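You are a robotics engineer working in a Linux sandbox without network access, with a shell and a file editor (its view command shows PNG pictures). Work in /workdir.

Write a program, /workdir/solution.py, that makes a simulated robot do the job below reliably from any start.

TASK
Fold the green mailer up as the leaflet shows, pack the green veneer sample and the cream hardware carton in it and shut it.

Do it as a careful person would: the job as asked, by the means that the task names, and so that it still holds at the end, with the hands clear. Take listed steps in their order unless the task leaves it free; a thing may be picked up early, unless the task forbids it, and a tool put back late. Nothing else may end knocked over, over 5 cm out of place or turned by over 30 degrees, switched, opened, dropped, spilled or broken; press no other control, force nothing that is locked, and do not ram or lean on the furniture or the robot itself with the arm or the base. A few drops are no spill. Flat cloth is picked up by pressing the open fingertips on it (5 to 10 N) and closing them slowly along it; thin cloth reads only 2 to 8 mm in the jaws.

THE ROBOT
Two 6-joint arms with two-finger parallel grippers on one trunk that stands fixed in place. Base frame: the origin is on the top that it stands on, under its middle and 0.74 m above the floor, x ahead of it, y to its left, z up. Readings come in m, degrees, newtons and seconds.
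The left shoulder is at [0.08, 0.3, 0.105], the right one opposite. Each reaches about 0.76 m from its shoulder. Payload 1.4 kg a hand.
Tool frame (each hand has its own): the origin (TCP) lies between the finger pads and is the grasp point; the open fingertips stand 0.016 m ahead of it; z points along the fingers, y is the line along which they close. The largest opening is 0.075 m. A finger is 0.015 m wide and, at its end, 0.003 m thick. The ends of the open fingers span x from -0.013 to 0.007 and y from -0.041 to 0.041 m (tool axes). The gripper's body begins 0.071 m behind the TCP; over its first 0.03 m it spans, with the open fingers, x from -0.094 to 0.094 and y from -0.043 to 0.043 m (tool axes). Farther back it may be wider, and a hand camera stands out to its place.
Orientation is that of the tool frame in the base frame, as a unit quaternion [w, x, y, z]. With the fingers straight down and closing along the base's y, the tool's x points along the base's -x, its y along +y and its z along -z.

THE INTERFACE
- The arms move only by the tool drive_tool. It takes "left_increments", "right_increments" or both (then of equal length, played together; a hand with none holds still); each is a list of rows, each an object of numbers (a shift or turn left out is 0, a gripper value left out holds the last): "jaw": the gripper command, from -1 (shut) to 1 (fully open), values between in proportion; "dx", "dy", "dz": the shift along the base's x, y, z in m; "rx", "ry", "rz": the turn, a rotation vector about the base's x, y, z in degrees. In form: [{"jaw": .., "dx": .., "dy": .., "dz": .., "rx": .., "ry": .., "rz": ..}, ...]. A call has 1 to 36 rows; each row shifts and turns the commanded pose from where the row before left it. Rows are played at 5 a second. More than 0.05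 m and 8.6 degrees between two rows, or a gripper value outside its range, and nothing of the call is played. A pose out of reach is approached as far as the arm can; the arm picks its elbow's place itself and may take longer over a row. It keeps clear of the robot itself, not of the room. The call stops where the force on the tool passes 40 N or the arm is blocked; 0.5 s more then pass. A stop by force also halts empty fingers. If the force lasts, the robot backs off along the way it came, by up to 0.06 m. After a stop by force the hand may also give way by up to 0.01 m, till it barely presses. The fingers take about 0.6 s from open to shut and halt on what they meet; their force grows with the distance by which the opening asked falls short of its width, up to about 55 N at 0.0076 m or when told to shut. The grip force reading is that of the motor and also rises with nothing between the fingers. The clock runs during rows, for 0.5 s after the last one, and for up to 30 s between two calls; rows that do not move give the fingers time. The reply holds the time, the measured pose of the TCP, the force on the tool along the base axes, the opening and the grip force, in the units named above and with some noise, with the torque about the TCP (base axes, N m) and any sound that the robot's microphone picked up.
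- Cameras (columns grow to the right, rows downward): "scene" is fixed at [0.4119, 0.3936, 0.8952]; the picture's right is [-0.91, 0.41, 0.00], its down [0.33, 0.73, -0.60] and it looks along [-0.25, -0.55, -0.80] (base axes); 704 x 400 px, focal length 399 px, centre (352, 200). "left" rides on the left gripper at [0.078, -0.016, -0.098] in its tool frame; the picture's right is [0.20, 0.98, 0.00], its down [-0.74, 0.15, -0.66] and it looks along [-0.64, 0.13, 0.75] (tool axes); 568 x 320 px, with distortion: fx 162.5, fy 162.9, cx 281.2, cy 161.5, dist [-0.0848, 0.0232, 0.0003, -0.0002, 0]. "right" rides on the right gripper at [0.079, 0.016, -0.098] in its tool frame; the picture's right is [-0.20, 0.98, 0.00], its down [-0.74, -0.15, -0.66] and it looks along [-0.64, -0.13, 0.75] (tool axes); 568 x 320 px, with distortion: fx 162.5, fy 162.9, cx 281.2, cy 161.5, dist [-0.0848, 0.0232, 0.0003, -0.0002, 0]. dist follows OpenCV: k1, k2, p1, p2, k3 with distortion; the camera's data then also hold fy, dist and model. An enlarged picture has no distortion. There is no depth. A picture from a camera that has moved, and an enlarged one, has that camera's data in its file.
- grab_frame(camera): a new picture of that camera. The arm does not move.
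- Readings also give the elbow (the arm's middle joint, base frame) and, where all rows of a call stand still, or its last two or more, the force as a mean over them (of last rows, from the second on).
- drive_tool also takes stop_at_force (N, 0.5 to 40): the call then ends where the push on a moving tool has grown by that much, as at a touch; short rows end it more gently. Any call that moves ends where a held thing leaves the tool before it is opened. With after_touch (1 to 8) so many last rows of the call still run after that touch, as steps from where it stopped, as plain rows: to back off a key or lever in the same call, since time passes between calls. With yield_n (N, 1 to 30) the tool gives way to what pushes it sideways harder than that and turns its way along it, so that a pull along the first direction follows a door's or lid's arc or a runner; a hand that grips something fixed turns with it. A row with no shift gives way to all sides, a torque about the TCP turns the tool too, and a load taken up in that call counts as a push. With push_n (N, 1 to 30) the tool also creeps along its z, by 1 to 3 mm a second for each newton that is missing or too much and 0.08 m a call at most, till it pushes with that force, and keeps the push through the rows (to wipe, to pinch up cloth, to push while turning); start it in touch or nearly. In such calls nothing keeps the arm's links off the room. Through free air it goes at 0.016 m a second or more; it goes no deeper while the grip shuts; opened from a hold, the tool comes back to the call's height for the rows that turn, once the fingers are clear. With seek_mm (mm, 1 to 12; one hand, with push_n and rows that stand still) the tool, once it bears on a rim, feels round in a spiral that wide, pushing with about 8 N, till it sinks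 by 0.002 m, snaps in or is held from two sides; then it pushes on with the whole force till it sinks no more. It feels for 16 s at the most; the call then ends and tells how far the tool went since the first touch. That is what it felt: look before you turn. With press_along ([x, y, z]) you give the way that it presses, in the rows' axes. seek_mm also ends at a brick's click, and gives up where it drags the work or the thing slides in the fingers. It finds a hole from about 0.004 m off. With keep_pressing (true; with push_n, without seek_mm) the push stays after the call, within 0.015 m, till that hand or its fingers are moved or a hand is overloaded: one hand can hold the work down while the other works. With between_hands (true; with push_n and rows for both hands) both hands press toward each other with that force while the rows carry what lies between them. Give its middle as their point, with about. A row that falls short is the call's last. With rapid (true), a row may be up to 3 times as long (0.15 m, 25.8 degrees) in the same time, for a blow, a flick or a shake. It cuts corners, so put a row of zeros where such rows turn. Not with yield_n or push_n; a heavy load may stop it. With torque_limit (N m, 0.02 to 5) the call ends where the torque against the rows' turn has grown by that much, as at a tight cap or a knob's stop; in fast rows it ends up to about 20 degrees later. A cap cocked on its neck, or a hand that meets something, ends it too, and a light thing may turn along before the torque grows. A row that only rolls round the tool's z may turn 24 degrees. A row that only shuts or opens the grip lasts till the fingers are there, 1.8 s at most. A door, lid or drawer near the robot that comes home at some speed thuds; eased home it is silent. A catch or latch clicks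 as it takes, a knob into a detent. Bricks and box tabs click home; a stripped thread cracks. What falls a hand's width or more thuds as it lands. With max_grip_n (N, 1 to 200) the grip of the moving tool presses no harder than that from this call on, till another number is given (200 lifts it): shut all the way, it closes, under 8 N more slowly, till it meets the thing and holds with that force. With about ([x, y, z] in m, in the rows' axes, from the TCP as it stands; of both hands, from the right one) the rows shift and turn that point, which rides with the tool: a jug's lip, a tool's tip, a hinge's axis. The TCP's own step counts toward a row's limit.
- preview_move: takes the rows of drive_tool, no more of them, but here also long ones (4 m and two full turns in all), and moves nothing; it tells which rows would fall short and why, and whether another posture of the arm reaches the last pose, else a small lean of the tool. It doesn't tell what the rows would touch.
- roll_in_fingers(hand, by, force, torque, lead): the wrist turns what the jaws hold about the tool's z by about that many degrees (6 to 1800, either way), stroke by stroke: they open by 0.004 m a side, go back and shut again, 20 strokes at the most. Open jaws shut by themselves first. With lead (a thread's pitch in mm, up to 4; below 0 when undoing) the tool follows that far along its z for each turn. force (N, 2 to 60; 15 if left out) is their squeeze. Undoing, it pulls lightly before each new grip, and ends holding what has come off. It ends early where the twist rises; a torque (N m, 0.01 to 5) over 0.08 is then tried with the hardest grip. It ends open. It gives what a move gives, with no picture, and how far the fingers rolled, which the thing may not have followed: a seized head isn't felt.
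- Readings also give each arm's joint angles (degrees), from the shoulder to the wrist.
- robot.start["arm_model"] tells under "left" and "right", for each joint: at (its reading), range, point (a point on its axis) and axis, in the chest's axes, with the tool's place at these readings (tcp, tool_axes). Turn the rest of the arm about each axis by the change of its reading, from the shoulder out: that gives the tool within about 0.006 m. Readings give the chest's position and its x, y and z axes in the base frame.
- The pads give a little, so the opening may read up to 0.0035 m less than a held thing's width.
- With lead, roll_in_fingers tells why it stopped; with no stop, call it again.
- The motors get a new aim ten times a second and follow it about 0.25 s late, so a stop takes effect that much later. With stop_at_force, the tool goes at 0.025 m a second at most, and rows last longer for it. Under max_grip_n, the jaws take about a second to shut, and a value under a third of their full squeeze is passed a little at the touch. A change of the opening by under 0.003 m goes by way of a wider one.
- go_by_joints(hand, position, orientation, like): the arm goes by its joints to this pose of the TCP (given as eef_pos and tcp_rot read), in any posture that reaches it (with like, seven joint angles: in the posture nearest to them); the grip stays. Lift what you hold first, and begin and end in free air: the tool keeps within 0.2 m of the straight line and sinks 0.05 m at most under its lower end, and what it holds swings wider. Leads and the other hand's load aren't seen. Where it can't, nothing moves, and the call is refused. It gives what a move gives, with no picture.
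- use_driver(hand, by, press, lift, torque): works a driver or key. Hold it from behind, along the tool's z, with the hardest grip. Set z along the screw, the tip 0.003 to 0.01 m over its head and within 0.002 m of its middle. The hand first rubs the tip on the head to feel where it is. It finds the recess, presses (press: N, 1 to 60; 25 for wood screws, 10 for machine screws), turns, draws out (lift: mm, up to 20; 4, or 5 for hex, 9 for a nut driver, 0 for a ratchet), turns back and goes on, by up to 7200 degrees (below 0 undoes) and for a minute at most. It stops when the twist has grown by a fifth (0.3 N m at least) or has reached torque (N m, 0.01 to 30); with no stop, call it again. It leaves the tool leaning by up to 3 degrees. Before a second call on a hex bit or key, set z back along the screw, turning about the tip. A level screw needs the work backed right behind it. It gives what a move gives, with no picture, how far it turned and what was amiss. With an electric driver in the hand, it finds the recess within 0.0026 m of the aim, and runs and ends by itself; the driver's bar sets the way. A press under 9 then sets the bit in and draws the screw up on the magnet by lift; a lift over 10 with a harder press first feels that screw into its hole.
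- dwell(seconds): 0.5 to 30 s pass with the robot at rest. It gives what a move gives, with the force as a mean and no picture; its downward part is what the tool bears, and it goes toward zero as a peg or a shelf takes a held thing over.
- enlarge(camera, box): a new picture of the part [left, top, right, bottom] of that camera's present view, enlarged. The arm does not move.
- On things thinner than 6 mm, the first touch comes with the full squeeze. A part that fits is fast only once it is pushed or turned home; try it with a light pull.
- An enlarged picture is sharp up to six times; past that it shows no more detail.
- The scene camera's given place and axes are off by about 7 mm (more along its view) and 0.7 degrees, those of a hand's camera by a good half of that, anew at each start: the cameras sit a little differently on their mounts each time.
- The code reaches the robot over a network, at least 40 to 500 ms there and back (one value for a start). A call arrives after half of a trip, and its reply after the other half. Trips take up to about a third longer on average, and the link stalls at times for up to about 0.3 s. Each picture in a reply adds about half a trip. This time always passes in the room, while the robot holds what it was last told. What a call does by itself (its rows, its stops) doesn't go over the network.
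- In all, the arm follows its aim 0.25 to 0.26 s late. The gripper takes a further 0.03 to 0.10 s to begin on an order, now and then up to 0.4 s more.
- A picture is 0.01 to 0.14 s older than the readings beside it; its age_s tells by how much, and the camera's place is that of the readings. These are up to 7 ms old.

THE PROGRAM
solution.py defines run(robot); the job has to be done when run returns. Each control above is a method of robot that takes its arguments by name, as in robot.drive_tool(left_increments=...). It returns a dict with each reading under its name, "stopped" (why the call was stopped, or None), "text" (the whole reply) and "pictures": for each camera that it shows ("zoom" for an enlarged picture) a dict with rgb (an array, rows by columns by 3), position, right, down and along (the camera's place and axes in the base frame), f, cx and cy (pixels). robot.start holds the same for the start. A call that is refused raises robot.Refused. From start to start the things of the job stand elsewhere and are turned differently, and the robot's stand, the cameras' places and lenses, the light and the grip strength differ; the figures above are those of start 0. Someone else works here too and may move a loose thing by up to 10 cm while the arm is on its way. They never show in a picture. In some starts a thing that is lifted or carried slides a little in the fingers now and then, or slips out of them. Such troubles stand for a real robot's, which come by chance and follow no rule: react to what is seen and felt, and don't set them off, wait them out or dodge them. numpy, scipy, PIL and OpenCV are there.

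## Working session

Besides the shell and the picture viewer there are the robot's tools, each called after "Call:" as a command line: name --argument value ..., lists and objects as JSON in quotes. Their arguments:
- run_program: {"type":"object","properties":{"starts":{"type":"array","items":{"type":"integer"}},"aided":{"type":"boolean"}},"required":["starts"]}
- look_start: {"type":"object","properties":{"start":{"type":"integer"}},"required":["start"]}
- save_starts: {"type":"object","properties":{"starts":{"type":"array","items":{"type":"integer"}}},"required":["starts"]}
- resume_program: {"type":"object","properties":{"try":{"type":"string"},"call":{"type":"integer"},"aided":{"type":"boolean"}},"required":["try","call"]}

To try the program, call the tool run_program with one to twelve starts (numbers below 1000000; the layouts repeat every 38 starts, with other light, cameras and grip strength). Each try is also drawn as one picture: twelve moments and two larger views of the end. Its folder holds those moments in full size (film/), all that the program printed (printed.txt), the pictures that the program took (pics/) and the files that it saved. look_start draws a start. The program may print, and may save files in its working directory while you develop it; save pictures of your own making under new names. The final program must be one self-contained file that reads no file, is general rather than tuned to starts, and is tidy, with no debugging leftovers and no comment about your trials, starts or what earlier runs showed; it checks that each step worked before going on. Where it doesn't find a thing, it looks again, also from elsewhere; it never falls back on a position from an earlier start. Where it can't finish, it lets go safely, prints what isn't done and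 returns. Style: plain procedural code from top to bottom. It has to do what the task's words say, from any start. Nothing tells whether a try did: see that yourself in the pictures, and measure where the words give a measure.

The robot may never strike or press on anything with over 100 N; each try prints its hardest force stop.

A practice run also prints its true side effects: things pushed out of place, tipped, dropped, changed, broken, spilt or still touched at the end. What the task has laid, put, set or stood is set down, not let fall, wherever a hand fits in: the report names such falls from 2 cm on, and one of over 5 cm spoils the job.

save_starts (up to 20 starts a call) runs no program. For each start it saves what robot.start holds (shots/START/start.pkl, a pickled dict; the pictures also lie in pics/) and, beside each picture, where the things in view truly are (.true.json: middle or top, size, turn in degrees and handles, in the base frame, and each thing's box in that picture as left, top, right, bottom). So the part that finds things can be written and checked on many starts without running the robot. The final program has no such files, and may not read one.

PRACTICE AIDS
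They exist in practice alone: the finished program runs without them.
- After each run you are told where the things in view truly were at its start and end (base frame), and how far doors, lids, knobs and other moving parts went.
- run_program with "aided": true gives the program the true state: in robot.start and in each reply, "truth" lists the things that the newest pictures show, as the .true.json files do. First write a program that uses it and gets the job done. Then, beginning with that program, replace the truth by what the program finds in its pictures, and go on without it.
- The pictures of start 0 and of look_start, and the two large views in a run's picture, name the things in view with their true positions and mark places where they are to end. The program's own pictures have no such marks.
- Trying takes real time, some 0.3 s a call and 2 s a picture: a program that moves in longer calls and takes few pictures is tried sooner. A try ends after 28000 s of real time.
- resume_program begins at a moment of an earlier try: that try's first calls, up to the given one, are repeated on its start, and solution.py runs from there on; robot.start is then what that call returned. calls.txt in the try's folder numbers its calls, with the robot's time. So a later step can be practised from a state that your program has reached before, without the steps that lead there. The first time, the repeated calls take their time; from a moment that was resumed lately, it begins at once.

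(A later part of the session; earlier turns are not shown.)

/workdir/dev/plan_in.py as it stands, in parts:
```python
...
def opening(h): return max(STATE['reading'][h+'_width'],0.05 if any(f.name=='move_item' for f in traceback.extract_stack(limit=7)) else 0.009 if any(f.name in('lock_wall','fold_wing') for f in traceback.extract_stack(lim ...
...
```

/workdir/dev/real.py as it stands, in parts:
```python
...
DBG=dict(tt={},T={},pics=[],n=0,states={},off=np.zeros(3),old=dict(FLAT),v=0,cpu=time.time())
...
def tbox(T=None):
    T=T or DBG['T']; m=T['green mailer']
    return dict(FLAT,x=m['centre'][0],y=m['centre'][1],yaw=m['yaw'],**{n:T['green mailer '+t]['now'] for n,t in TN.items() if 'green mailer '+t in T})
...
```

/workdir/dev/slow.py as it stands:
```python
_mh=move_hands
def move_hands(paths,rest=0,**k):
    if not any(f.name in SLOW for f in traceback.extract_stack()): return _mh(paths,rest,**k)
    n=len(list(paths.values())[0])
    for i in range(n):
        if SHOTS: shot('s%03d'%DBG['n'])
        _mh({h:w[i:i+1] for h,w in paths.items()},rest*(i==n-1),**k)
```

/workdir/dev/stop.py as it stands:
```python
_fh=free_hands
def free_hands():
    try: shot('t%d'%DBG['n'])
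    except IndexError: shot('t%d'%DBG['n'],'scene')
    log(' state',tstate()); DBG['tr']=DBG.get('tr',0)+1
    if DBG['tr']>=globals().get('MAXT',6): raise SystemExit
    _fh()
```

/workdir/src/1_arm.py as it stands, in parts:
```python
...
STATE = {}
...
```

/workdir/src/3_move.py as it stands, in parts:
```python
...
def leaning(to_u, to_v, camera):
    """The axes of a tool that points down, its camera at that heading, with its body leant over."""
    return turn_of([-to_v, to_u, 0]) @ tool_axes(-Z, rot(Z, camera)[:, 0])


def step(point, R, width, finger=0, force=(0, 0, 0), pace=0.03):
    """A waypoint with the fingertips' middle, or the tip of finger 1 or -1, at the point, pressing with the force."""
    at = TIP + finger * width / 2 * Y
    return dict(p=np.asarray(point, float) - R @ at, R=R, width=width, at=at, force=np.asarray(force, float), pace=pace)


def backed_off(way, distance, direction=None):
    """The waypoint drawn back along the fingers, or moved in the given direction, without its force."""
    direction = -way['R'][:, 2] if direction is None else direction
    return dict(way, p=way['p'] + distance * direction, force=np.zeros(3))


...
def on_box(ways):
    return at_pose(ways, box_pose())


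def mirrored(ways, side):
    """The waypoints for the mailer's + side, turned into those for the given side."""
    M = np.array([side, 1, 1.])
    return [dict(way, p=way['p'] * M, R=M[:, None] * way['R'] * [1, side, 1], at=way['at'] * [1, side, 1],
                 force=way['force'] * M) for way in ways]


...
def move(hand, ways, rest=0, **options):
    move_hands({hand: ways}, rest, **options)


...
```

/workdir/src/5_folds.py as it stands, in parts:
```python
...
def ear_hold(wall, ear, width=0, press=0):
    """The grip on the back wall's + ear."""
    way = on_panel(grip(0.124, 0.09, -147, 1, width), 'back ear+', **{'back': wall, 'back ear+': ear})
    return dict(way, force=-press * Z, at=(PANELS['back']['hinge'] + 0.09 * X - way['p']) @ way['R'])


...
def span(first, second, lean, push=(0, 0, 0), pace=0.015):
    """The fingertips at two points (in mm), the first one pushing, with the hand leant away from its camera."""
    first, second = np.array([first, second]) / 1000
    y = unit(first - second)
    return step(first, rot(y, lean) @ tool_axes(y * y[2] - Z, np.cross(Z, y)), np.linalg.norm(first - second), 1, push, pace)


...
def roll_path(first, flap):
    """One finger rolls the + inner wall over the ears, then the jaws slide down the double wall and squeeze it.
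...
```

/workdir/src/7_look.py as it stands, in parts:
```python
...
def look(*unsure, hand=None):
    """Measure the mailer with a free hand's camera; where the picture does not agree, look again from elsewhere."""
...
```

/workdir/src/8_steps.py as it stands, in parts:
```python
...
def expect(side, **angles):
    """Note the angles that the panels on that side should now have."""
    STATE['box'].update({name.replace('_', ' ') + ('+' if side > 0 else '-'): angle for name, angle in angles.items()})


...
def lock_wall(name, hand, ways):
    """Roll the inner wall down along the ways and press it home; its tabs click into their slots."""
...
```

Call:
resume_program --try "065_start2" --call 278 --aided true

```text
start 2: the program ran to its end; ended at 643 s after 9 calls; force stops 0; side effects: sample box left back ear is still touched; sample box right inner is still touched; sample box right dust is still touched; picture: runs/066_start2/film.png
truly, at the start (base frame, m): green mailer middle [0.264, 0.195, 0.002], turned 115.0 degrees; green veneer sample middle [0.274, -0.167, 0.008], turned -130.0 degrees; green mailer inside top [0.261, 0.193, 0.003], turned 115.0 degrees; cream hardware carton middle [0.192, 0.609, 0.009], turned -129.0 degrees; green mailer front wall middle [0.343, 0.231, 0.002], turned to 0.0 degrees (shut 90.0, open 0.0); green mailer right front ear middle [0.291, 0.34, 0.002], turned to -0.0 degrees (shut 90.0, open 0.0); green mailer left front ear middle [0.393, 0.122, 0.002], turned to -0.0 degrees (shut 90.0, open 0.0); green mailer right outer wall middle [0.21, 0.312, 0.002], turned to -0.0 degrees (shut 90.0, open 0.0); green mailer right wall top middle [0.196, 0.342, 0.002], turned to 0.0 degrees (shut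 90.0, open 0.0); green mailer right inner wall middle [0.181, 0.372, 0.002], turned to 0.0 degrees (shut 90.0, open 0.0); green mailer left outer wall middle [0.319, 0.078, 0.002], turned to -0.0 degrees (shut 90.0, open 0.0); green mailer back wall middle [0.185, 0.158, 0.002], turned to -0.0 degrees (shut 90.0, open 0.0); green mailer left wall top middle [0.333, 0.047, 0.002], turned to 0.0 degrees (shut 90.0, open 0.0); green mailer right back ear middle [0.136, 0.267, 0.002], turned to 0.0 degrees (shut 90.0, open 0.0); green mailer left inner wall middle [0.347, 0.017, 0.002], turned to 0.0 degrees (shut 90.0, open 0.0); green mailer left back ear middle [0.237, 0.05, 0.002], turned to 0.0 degrees (shut 90.0, open 0.0)
truly, at the end (base frame, m): green mailer middle [0.328, 0.037, 0.002], turned -70.0 degrees; green veneer sample middle [-0.026, 0.449, 0.008], turned -44.0 degrees; cream hardware carton middle [0.192, 0.609, 0.009], turned -129.0 degrees; green mailer right front ear middle [0.326, -0.065, 0.034], turned to 89.3 degrees (shut 90.0, open 0.0); green mailer left back ear middle [0.325, 0.141, 0.031], turned to 81.8 degrees (shut 90.0, open 0.0); green mailer right inner wall middle [0.356, -0.041, 0.037], turned to 98.1 degrees (shut 90.0, open 0.0); green mailer right outer wall middle [0.361, -0.056, 0.032], turned to 88.9 degrees (shut 90.0, open 0.0); green mailer left outer wall middle [0.286, 0.155, 0.017], turned to 30.3 degrees (shut 90.0, open 0.0); green mailer right wall top middle [0.36, -0.054, 0.064], turned to 63.4 degrees (shut 90.0, open 0.0); green mailer left front ear middle [0.257, 0.122, 0.034], turned to 70.0 degrees (shut 90.0, open 0.0); green mailer left wall top middle [0.276, 0.182, 0.034], turned to 1.0 degrees (shut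 90.0, open 0.0); green mailer left inner wall middle [0.266, 0.209, 0.052], turned to 1.1 degrees (shut 90.0, open 0.0); green mailer left lid wing middle [0.348, 0.161, 0.118], turned to 0.1 degrees (shut 90.0, open 0.0); green mailer front wall middle [0.27, 0.017, 0.031], turned to 81.4 degrees (shut 90.0, open 0.0); green mailer back wall middle [0.381, 0.056, 0.032], turned to 88.7 degrees (shut 90.0, open 0.0); green mailer right lid wing middle [0.413, -0.047, 0.118], turned to 23.0 degrees (shut 90.0, open 0.0)
truly, parts that move: green mailer front wall turns from 90 (shut) to 0 (open) degrees: 0 at the start, 0 to 91.2 on the way, 81.4 at the end; green mailer right front ear turns from 90 (shut) to 0 (open) degrees: -0 at the start, -0.1 to 90 on the way, 89.3 at the end; green mailer left front ear turns from 90 (shut) to 0 (open) degrees: -0 at the start, -0.1 to 79.6 on the way, 70 at the end; green mailer right outer wall turns from 90 (shut) to 0 (open) degrees: -0 at the start, -0 to 90.4 on the way, 88.9 at the end; green mailer right wall top turns from 90 (shut) to 0 (open) degrees: 0 at the start, -0.1 to 74.1 on the way, 63.4 at the end; green mailer right inner wall turns from 90 (shut) to 0 (open) degrees: 0 at the start, -0.1 to 111.8 on the way, 98.1 at the end; green mailer left outer wall turns from 90 (shut) to 0 (open) degrees: -0 at the start, -0 to 48.7 on the way, 30.3 at the end; green mailer back wall turns from 90 (shut) to 0 (open) degrees: -0 at the start, -0.1 to 118.4 on the way, 88.7 at the end
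```

```bash
cd /workdir && ./lt 66 2 0-400
```

```text
.282 start r[4 -8 -1]F[0 -3 0]w8 B=89 w+=25; .282 0 r[4 -8 -1]F[0 -3 0]w8 F=82 t+=70 i+=110; 0.0084 59.3 [89.9, 70.4, 109.8, 82.3, 88.6]; .283 ma062 r[4 -8 -1]F[1 -2 0]w9; .283 grip5 r[4 -8 -1]F[1 -2 0]w9 F=82 t+=70 i+=110; 0.0092 7.5 [90.0, 70.3, 109.7, 82.3, 88.6]; .284 ma063 r[4 -8 -1]F[1 -2 0]w9; .284 grip3 r[4 -8 -1]F[1 -2 0]w9 F=82 t+=70 i+=110; 0.0092 7.1 [90.0, 70.3, 109.7, 82.4, 88.6]; .285 ma064 r[3 -8 4]F[2 -1 4]w9; .285 down r[3 -8 4]F[2 -1 4]w9 F=82 t+=70 i+=110; 0.0092 7.3 [90.0, 70.3, 109.7, 82.4, 88.6]; .286 ma065 r[4 -9 4]F[-1 0 0]w10; .286 w11 r[4 -9 4]F[-1 0 0]w10 F=82 t+=68 i+=112; 0.0096 3.9 [90.0, 68.1, 111.8, 81.8, 88.6]; .287 ma066 r[-2 -1 0]F[0 -2 0]w30 t+=63 i+=98; .287 w30 r[-2 -1 0]F[0 -2 0]w30 F=81 t+=63 i+=98; 0.03 0.0 [88.9, 63.4, 98.1, 81.4, 88.7]; END#287 t643 real514 F81 B89 L0 T0 o+89 t+63 i+98 fe+89 be+90 w+23 o-30 t-1 i-1 fe-70 be-82 w-0; cpu1 dwell 1:1 grab_ 3:3 drive 5:19
```

```bash
cd /workdir && cat ed | head -30; ./ed <<'E'
sub('5',"""((71, -6, 59), (84, -61, 37), 22, (-1.5, 0, -4.5)),
""","""((71, -6, 59), (84, -61, 37), 22, (-1.5, 0, -4.5)),
            ((72, -4, 60), (84, -58, 39), 32, (-1, 2, -7)), ((72, -4, 60), (84, -58, 39), 34, (0.5, 2, -17)),
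            ((71, -6, 57), (84, -59, 36), 22, (-1.5, 1, -6)),
""")
E
./rs 65 276 'roll_first' 2 && cat > tmp/x.py <<'E'
SLOW=['lock_wall']; SHOTS=0
_m0=main
def main():
    name='outer+'; hand='right'; side=1
    ways=roll_path(True,40)
    STATE['box']['back'] = 88
    expect(-side, outer=32, back_ear=82)
    lock_wall(name, hand, on_box(ways[7:]))
    loose=ear_hold(86, 85, 0.016)
    move('left',on_box(mirrored([loose,loose,backed_off(loose,.06)],-1)))
    look(name, hand=STATE['worker'])
    _m0()
E
./mk dev/real.py dev/res.py dev/stop.py dev/slow.py tmp/x.py
```

```text
#!/bin/bash
cd /workdir; (echo "import sys; sys.path.insert(0,'dev'); from ed import *"; cat) | python3 -
```

Call:
resume_program --try "065_start2" --call 276 --aided true

```text
start 2: the program ran to its end; ended at 881 s after 141 calls; force stops 0; side effects: none; picture: runs/067_start2/film.png
truly, at the start (base frame, m): green mailer middle [0.264, 0.195, 0.002], turned 115.0 degrees; green veneer sample middle [0.274, -0.167, 0.008], turned -130.0 degrees; green mailer inside top [0.261, 0.193, 0.003], turned 115.0 degrees; cream hardware carton middle [0.192, 0.609, 0.009], turned -129.0 degrees; green mailer front wall middle [0.343, 0.231, 0.002], turned to 0.0 degrees (shut 90.0, open 0.0); green mailer right front ear middle [0.291, 0.34, 0.002], turned to -0.0 degrees (shut 90.0, open 0.0); green mailer left front ear middle [0.393, 0.122, 0.002], turned to -0.0 degrees (shut 90.0, open 0.0); green mailer right outer wall middle [0.21, 0.312, 0.002], turned to -0.0 degrees (shut 90.0, open 0.0); green mailer right wall top middle [0.196, 0.342, 0.002], turned to 0.0 degrees (shut 90.0, open 0.0); green mailer right inner wall middle [0.181, 0.372, 0.002], turned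 to 0.0 degrees (shut 90.0, open 0.0); green mailer left outer wall middle [0.319, 0.078, 0.002], turned to -0.0 degrees (shut 90.0, open 0.0); green mailer back wall middle [0.185, 0.158, 0.002], turned to -0.0 degrees (shut 90.0, open 0.0); green mailer left wall top middle [0.333, 0.047, 0.002], turned to 0.0 degrees (shut 90.0, open 0.0); green mailer right back ear middle [0.136, 0.267, 0.002], turned to 0.0 degrees (shut 90.0, open 0.0); green mailer left inner wall middle [0.347, 0.017, 0.002], turned to 0.0 degrees (shut 90.0, open 0.0); green mailer left back ear middle [0.237, 0.05, 0.002], turned to 0.0 degrees (shut 90.0, open 0.0)
truly, at the end (base frame, m): green mailer middle [0.317, 0.03, 0.002], turned -72.0 degrees; green mailer inside top [0.321, 0.031, 0.003], turned -72.0 degrees; cream hardware carton middle [0.192, 0.609, 0.009], turned -129.0 degrees; green mailer right front ear middle [0.3, -0.092, 0.036], turned to 48.6 degrees (shut 90.0, open 0.0); green mailer right inner wall middle [0.36, -0.105, 0.051], turned to 60.8 degrees (shut 90.0, open 0.0); green mailer right wall top middle [0.365, -0.12, 0.024], turned to 46.9 degrees (shut 90.0, open 0.0); green mailer right outer wall middle [0.356, -0.092, 0.011], turned to 18.2 degrees (shut 90.0, open 0.0); green mailer front wall middle [0.25, 0.009, 0.028], turned to 62.8 degrees (shut 90.0, open 0.0); green mailer right back ear middle [0.407, -0.056, 0.037], turned to 54.8 degrees (shut 90.0, open 0.0); green mailer right lid wing middle [0.469, -0.035, 0.097], turned to 22.7 degrees (shut 90.0, open 0.0); green mailer left front ear middle [0.234, 0.12, 0.036], turned to 51.0 degrees (shut 90.0, open 0.0); green mailer back wall middle [0.39, 0.053, 0.025], turned to 50.6 degrees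 (shut 90.0, open 0.0); green mailer lid middle [0.442, 0.069, 0.091], turned to -0.8 degrees (shut 90.0, open 0.0); green mailer left lid wing middle [0.409, 0.174, 0.091], turned to 0.1 degrees (shut 90.0, open 0.0); green mailer left back ear middle [0.341, 0.151, 0.038], turned to 57.9 degrees (shut 90.0, open 0.0); green mailer tuck flap middle [0.492, 0.085, 0.153], turned to 0.6 degrees (shut 90.0, open 0.0)
truly, parts that move: green mailer front wall turns from 90 (shut) to 0 (open) degrees: 0 at the start, 0 to 91.2 on the way, 62.8 at the end; green mailer right front ear turns from 90 (shut) to 0 (open) degrees: -0 at the start, -0.1 to 90 on the way, 48.6 at the end; green mailer left front ear turns from 90 (shut) to 0 (open) degrees: -0 at the start, -0.1 to 79.6 on the way, 51 at the end; green mailer right outer wall turns from 90 (shut) to 0 (open) degrees: -0 at the start, -0 to 90.4 on the way, 18.2 at the end; green mailer right wall top turns from 90 (shut) to 0 (open) degrees: 0 at the start, -0.1 to 83.4 on the way, 46.9 at the end; green mailer right inner wall turns from 90 (shut) to 0 (open) degrees: 0 at the start, -0.1 to 110 on the way, 60.8 at the end; green mailer left outer wall turns from 90 (shut) to 0 (open) degrees: -0 at the start, -0 to 48.7 on the way, 18.1 at the end; green mailer back wall turns from 90 (shut) to 0 (open) degrees: -0 at the start, -0.1 to 118.4 on the way, 50.6 at the end
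Roll first wall (outer+): the side flap does not bend.
Roll first wall (outer+): the side flap does not bend.
Roll first wall (outer+): the side flap does not bend.
Roll first wall (outer+): the side flap does not bend.
```

```bash
cd /workdir && ./lt 67 2 0-600
```

```text
.281 lo682 r[0 -3 -4]F[2 -1 5]w63 F=82 B=88 t+=64 w+=19 o-=31 fe-=71; .282 lo682 r[-6 -4 2]F[-1 0 2]w61 t+=69 i+=37; .283 lo682 r[-7 -5 0]F[-1 -2 6]w60; .284 lo682 r[-6 -7 -6]F[-6 -5 20]w60 t+=77 i+=33; .285 lo682 r[-5 -2 -3]F[-2 1 5]w60 t+=83 o-=28; .286 lo682 r[-6 -5 -6]F[-1 0 2]w67 i+=39; .287 lo682 r[1 -9 -15]F[0 0 1]w64 i+=55; .288 lo682 r[5 -11 -14]F[1 0 2]w38 be-=82; .289 lo682 r[6 -10 -10]F[-1 -1 2]w34 i+=63; .290 lo682 r[5 -9 -8]F[0 -2 0]w34 t+=80 i+=74; .291 lo682 r[4 -8 -7]F[0 0 2]w28 i+=82; .292 lo682 r[2 -5 -6]F[1 -1 0]w32; .293 lo682 r[3 -8 -5]F[0 -1 0]w9 t+=70 i+=110; .294 lo682 r[3 -8 -5]F[0 -2 2]w9; .295 lo682 r[3 -8 -5]F[-1 -1 0]w9; .296 lo685 r[-2 -1 -1]F[0 1 0]w30 t+=66 i+=97 o-=30; .297 lo685 r[-2 -1 -1]F[-1 -1 0]w30; .298 lo685 r[0 1 -3]F[0 0 1]w30 o+=60 t+=46 i+=61 fe+=73 w+=22 o-=35 fe-=60; .300 lo689 r[-4 -5 6]F[0 -1 2]w29 F=60 o+=73 t+=41 i+=65 fe+=87; ! 301 stopped in row 2 (right hand): the held thing left the tool; .303 lo689 r[-5 3 6]F[0 -1 3]w4 tilt2 F=80 o+=46 t+=46 fe+=76 fe-=69; .304 lo689 r[-5 3 6]F[0 1 0]w4 tilt2; .305 lo689 r[-4 1 6]F[1 -2 2]w5 F=84 fe+=80 o-=22; .306 lo689 r[-3 2 7]F[0 -2 7]w5; ! 307 stopped in row 4 (right hand): the held thing left the tool; .309 lo689 r[5 6 -14]F[0 1 16]w5 F=88 o+=23 t+=50 fe+=77 o-=11 fe-=63; ! 310 stopped in row 1 (right hand): the held thing left the tool; .312 lo689 r[5 6 -16]F[-2 2 15]w5 o+=9 t+=47 i+=61 fe+=59; .313 lo689 r[5 6 -16]F[-1 1 15]w5; .314 lo689 r[2 0 -3]F[0 0 0]w30 F=64 fe+=52 o-=21 fe-=60; .315 lo689 r[2 -1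 -5]F[0 0 0]w30; .316 lo689 r[0 -3 -3]F[1 2 0]w30; .318 lo689 r[1 -1 0]F[0 -1 0]w30; .319 lo689 r[-1 4 3]F[-1 -1 0]w4 F=79; .320 lo689 r[-1 4 3]F[-2 0 -1]w4; .321 lo689 r[-1 4 3]F[1 0 1]w5 F=86 o-=11; .322 lo689 r[-1 4 5]F[1 0 6]w4; .323 lo689 r[5 7 -17]F[-1 2 16]w5 o+=6 o-=7 fe-=57; .324 lo689 r[5 6 -17]F[0 2 16]w5; .325 lo689 r[5 6 -17]F[0 2 16]w5; .326 lo689 r[0 -1 -2]F[0 0 0]w30 F=64 fe+=47 o-=20; .327 lo689 r[0 -2 -2]F[0 1 -1]w30; .328 lo689 r[0 -2 -2]F[-1 0 0]w30; .330 lo689 r[1 0 4]F[0 0 -1]w30; ! 331 stopped in row 2 (right hand): the held thing left the tool; .333 lo689 r[-4 2 6]F[0 0 2]w4 F=80; .334 lo689 r[-4 2 6]F[0 0 2]w4; .335 lo689 r[-3 1 6]F[1 -2 2]w5 F=86 o-=10 fe-=55; .336 lo689 r[-2 2 6]F[-1 0 6]w5; .337 lo689 r[6 5 -18]F[-2 1 17]w5 F=89 o-=6; .338 lo689 r[6 5 -18]F[-2 2 17]w5; .339 lo689 r[6 5 -18]F[-2 2 16]w5; .340 lo689 r[3 -1 -4]F[2 -1 0]w30 F=63 o-=19; .341 lo689 r[4 -1 -6]F[0 0 0]w30; .342 lo689 r[3 0 -3]F[-1 -1 0]w30; .343 ma082 l[-1 -1 -4]F[0 0 0]w16 B=55 o+=19 be-=58; l#346 r 0.67 M33,3,-69 e-1,1,0 be+=55 ~o+15 ~t+19 ~i+88 ~fe-69 ~be-77; l#349 r 0.70 M33,3,-69 e-1,3,-1 ~t+5 ~i+90 ~fe-77 ~be-77; >#349 roll_first_wall outer+; plan r9(33,3,-69) -1 125; .352 ta478 l[0 0 1]F[0 0 0]w2 F=68; .353 ro648 l[-1 -4 -3]F[0 1 8]w2; .355 ro649 r[-6 -1 3]F[1 1 0]w74 o+=22; .356 ro650 l[-3 -4 -2]F[2 -1 9]w2 F=89 o+=5 o-=6 fe-=52; .357 ro651 r[-1 -14 -22]F[0 0 0]w65; TROUBLE#357 the side flap does not bend roll_first_wall; state; .361 le518 r[0 0 -2]F[0 0 0]w75; .362 re468 l[-1 0 -3]F[1 0 0]w40 F=63 o+=18 o-=19; l#365 l 0.70 M33,3,-70 e-1,1,0 ~o+24 ~t+5 ~i+90 ~fe-77 ~be-77; >#365 roll_first_wall outer+; plan r9(33,3,-70) -1 125; .368 ta478 l[2 -1 2]F[-1 -1 1]w2 F=68 B=52; .369 ro648 l[1 -4 0]F[1 -1 9]w2; .371 ro649 r[-5 -2 3]F[0 1 1]w75; .372 ro650 l[0 -4 1]F[1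 -1 10]w2 F=89 o+=5 o-=5; .373 ro651 r[1 -14 -20]F[-1 1 0]w65; TROUBLE#373 the side flap does not bend roll_first_wall; state; .377 le518 r[2 0 -2]F[0 0 -1]w75; .378 re468 l[0 -1 -3]F[1 0 0]w40 F=63 o+=18 o-=18; l#381 l 0.74 M33,2,-70 e-1,0,0 ~o+35 ~t+5 ~i+90 ~fe-77 ~be-77; >#381 roll_first_wall outer+; plan r9(33,3,-69) -1 125; .384 ta478 l[2 1 1]F[0 1 0]w2 F=68; .385 ro648 l[1 -3 -1]F[1 1 7]w2; .387 ro649 r[-6 -3 0]F[0 -1 -1]w75; .388 ro650 l[-1 -2 -1]F[1 -2 11]w2 F=89 o+=5 o-=6; .389 ro651 r[0 -14 -20]F[0 -1 0]w65; TROUBLE#389 the side flap does not bend roll_first_wall; state; .393 le518 r[0 -1 -1]F[0 -1 0]w75; .394 re468 l[1 2 -1]F[-1 0 0]w40 F=63 o+=18 o-=18; l#397 l 0.81 M33,2,-70 e0,0,0 ~o+25 ~t+5 ~i+90 ~fe-77 ~be-77; >#397 roll_first_wall outer+; plan r10(32,3,-72) -1 125; .400 ta478 l[0 1 3]F[1 -1 0]w2 F=68; .401 br495 l[2 2 2]F[0 0 0]w2; l#404 r 0.82 M32,3,-72 e1,1,0 ~t+5 ~i+90 ~fe-77 ~be-77; .405 ro648 l[1 -2 -1]F[1 -1 9]w2; .407 ro649 r[-4 -2 2]F[0 1 0]w74 o+=21; .408 ro650 l[-1 -1 -1]F[0 -1 9]w2 F=88 o+=6 o-=6; .409 ro651 r[0 -15 -19]F[0 0 0]w64; TROUBLE#409 the side flap does not bend roll_first_wall; state; .413 le518 r[-3 -1 -2]F[0 0 0]w75; .414 re468 l[-1 1 -2]F[0 1 -1]w40 F=63 o+=18 o-=18; l#417 l 0.78 M32,3,-72 e-1,1,-1 ~o+24 ~t+5 ~i+90 ~fe-77 ~be-77; Traceback (most recent call last):; File "solution.py", line 2039, in run; pause(0.5); STATE['camera']={n:snap(n) for n in('scene','left','right')}; main(); File "solution.py", line 2084, in main; _m0(); File "solution.py", line 2050, in main; fold(roll_first_wall, 'outer' + first); File "solution.py", line 1887, in fold; raise Trouble('the %s panel is not folded' % name); <run_path>.Trouble: the outer+ panel is not folded; ; END#417 t880 real820 F63 B51 L-1 T1 o+18 t+47 i+61 fe+49 be+55 w+23 o-18 t-1 i-1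 fe-51 be-58 w-0; cpu39 dwell 1:1 grab_ 10:11 drive 103:282 go_by 16:23 enlar 11:9
```

```bash
cd /workdir && cat > tmp/x.py <<'E'
def main():
    h='right'; globals()['say0']=say; globals()['say']=lambda *a:0
    def go(t,ways,**k):
        move(h,on_box(ways),**k); DBG['old'].update(tbox()); say0(t+' %.1f '%(1000*opening(h))+'/'.join('%.1f'%tbox()[n] for n in('top+','inner+','front')),h)
    ways=roll_path(True,40)
    go('a',ways[7:9])
    go('p',[span((72,-2,60),(84,-60,39),32,(-1,0,-11))])
    go('close',[span((72,-2,60),(82,-46,43),32,(-1,1,-12),0.005)],rest=1)
    go('press',[span((72,-2,58),(82,-46,41),35,(0.5,1,-20))],rest=1)
    go('back',[span((71,-6,57),(84,-61,36),22,(-1.5,0,-6))])
    go('swing',ways[12:15])
    go('down',ways[15:-6])
    go('sq',ways[-6:-3])
    w=lambda z,wd=0,f=0,pace=.004: [step([0.095,-0.012,z],leaning(0,-15,-90),wd,0,-f*Z,pace=pace)]
    go('w12',w(.011,.012,3),rest=1)
    go('dn',w(.007,.012,3),rest=1)
    go('up',w(.05,.012,0,.015),rest=1)
    go('grip',w(.05,0),rest=3,max_grip_n=9)
    go('f12',w(.048,0,12),rest=1)
    go('f22',w(.046,0,22),rest=1)
    go('open',w(.046,.03,3,.012),rest=1)
E
./mk dev/real.py dev/res.py tmp/x.py
```

```text
(no output)
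```

Call:
resume_program --try "065_start2" --call 276 --aided true

```text
start 2: the program ran to its end; ended at 655 s after 19 calls; force stops 0; side effects: sample box left back ear is still touched; sample box flap is still touched; picture: runs/068_start2/film.png
truly, at the start (base frame, m): green mailer middle [0.264, 0.195, 0.002], turned 115.0 degrees; green veneer sample middle [0.274, -0.167, 0.008], turned -130.0 degrees; green mailer inside top [0.261, 0.193, 0.003], turned 115.0 degrees; cream hardware carton middle [0.192, 0.609, 0.009], turned -129.0 degrees; green mailer front wall middle [0.343, 0.231, 0.002], turned to 0.0 degrees (shut 90.0, open 0.0); green mailer right front ear middle [0.291, 0.34, 0.002], turned to -0.0 degrees (shut 90.0, open 0.0); green mailer left front ear middle [0.393, 0.122, 0.002], turned to -0.0 degrees (shut 90.0, open 0.0); green mailer right outer wall middle [0.21, 0.312, 0.002], turned to -0.0 degrees (shut 90.0, open 0.0); green mailer right wall top middle [0.196, 0.342, 0.002], turned to 0.0 degrees (shut 90.0, open 0.0); green mailer right inner wall middle [0.181, 0.372, 0.002], turned to 0.0 degrees (shut 90.0, open 0.0); green mailer left outer wall middle [0.319, 0.078, 0.002], turned to -0.0 degrees (shut 90.0, open 0.0); green mailer back wall middle [0.185, 0.158, 0.002], turned to -0.0 degrees (shut 90.0, open 0.0); green mailer left wall top middle [0.333, 0.047, 0.002], turned to 0.0 degrees (shut 90.0, open 0.0); green mailer right back ear middle [0.136, 0.267, 0.002], turned to 0.0 degrees (shut 90.0, open 0.0); green mailer left inner wall middle [0.347, 0.017, 0.002], turned to 0.0 degrees (shut 90.0, open 0.0); green mailer left back ear middle [0.237, 0.05, 0.002], turned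 to 0.0 degrees (shut 90.0, open 0.0)
truly, at the end (base frame, m): green mailer middle [0.326, 0.037, 0.002], turned -71.0 degrees; green veneer sample middle [-0.026, 0.449, 0.008], turned -44.0 degrees; green mailer inside top [0.33, 0.039, 0.003], turned -71.0 degrees; cream hardware carton middle [0.192, 0.609, 0.009], turned -129.0 degrees; green mailer right front ear middle [0.324, -0.064, 0.034], turned to 89.6 degrees (shut 90.0, open 0.0); green mailer left back ear middle [0.325, 0.141, 0.031], turned to 82.5 degrees (shut 90.0, open 0.0); green mailer right inner wall middle [0.356, -0.049, 0.034], turned to 98.9 degrees (shut 90.0, open 0.0); green mailer right wall top middle [0.357, -0.053, 0.063], turned to 80.3 degrees (shut 90.0, open 0.0); green mailer right outer wall middle [0.358, -0.056, 0.032], turned to 89.6 degrees (shut 90.0, open 0.0); green mailer left outer wall middle [0.286, 0.157, 0.015], turned to 25.2 degrees (shut 90.0, open 0.0); green mailer left front ear middle [0.258, 0.124, 0.033], turned to 68.8 degrees (shut 90.0, open 0.0); green mailer left wall top middle [0.276, 0.186, 0.029], turned to 0.9 degrees (shut 90.0, open 0.0); green mailer left lid wing middle [0.348, 0.16, 0.118], turned to 0.1 degrees (shut 90.0, open 0.0); green mailer left inner wall middle [0.266, 0.214, 0.044], turned to 1.0 degrees (shut 90.0, open 0.0); green mailer front wall middle [0.27, 0.018, 0.032], turned to 83.0 degrees (shut 90.0, open 0.0); green mailer back wall middle [0.38, 0.056, 0.032], turned to 88.9 degrees (shut 90.0, open 0.0)
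truly, parts that move: green mailer front wall turns from 90 (shut) to 0 (open) degrees: 0 at the start, 0 to 88.4 on the way, 83 at the end; green mailer right front ear turns from 90 (shut) to 0 (open) degrees: -0 at the start, -0 to 90 on the way, 89.6 at the end; green mailer left front ear turns from 90 (shut) to 0 (open) degrees: -0 at the start, -0 to 74.5 on the way, 68.8 at the end; green mailer right outer wall turns from 90 (shut) to 0 (open) degrees: -0 at the start, -0 to 90.4 on the way, 89.6 at the end; green mailer right wall top turns from 90 (shut) to 0 (open) degrees: 0 at the start, 0 to 98.5 on the way, 80.3 at the end; green mailer right inner wall turns from 90 (shut) to 0 (open) degrees: 0 at the start, 0 to 109.6 on the way, 98.9 at the end; green mailer left outer wall turns from 90 (shut) to 0 (open) degrees: -0 at the start, -0 to 31.1 on the way, 25.2 at the end; green mailer back wall turns from 90 (shut) to 0 (open) degrees: -0 at the start, -0 to 88.9 on the way, 88.9 at the end
```

```bash
cd /workdir && ./lt 68 2 0-600
```

```text
.281 a 61.2 71.4/36.5/82.3 r[-6 -4 1]F[-1 0 3]w61; .282 p 63.0 77.2/31.5/82.9 r[-6 -9 -2]F[-2 -1 11]w63; .283 close 50.4 98.3/15.3/88.4 r[-5 -12 -5]F[-1 -3 13]w50; .284 press 50.2 98.5/15.3/88.4 r[-4 -14 -8]F[-3 -5 24]w50; .285 back 60.8 96.8/22.3/85.7 r[-6 -3 -5]F[-2 1 4]w61; .286 swing 38.0 93.7/36.3/84.7 r[2 -9 -11]F[0 0 2]w38; .287 down 29.6 85.9/72.7/83.4 r[3 -5 1]F[1 -1 1]w30; .288 sq 8.4 70.6/109.6/82.3 r[3 -5 2]F[0 -1 2]w8; .289 w12 12.4 71.1/107.9/82.4 r[2 -5 -6]F[-1 -1 2]w12; .290 dn 12.4 71.1/107.9/82.4 r[2 -5 -2]F[0 1 4]w12; .291 up 12.4 71.6/107.3/82.5 r[3 -3 -6]F[1 -1 -1]w12; .292 grip 10.4 71.9/107.9/82.6 r[3 -3 -5]F[0 0 0]w10; .293 f12 10.0 76.0/104.2/82.7 r[4 -3 -5]F[0 1 8]w10; ! 294 heard: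 click, click; .294 f22 10.4 81.0/99.3/83.0 r[5 -9 -24]F[0 2 11]w10; .295 open 30.2 80.3/98.9/83.0 r[3 -8 -13]F[0 0 -1]w30; END#295 t655 real65 F83 B89 L0 T0 o+90 t+80 i+99 fe+90 be+90 w+22 o-25 t-1 i-1 fe-69 be-82 w-0; cpu1 dwell 1:2 grab_ 3:3 drive 15:51
```

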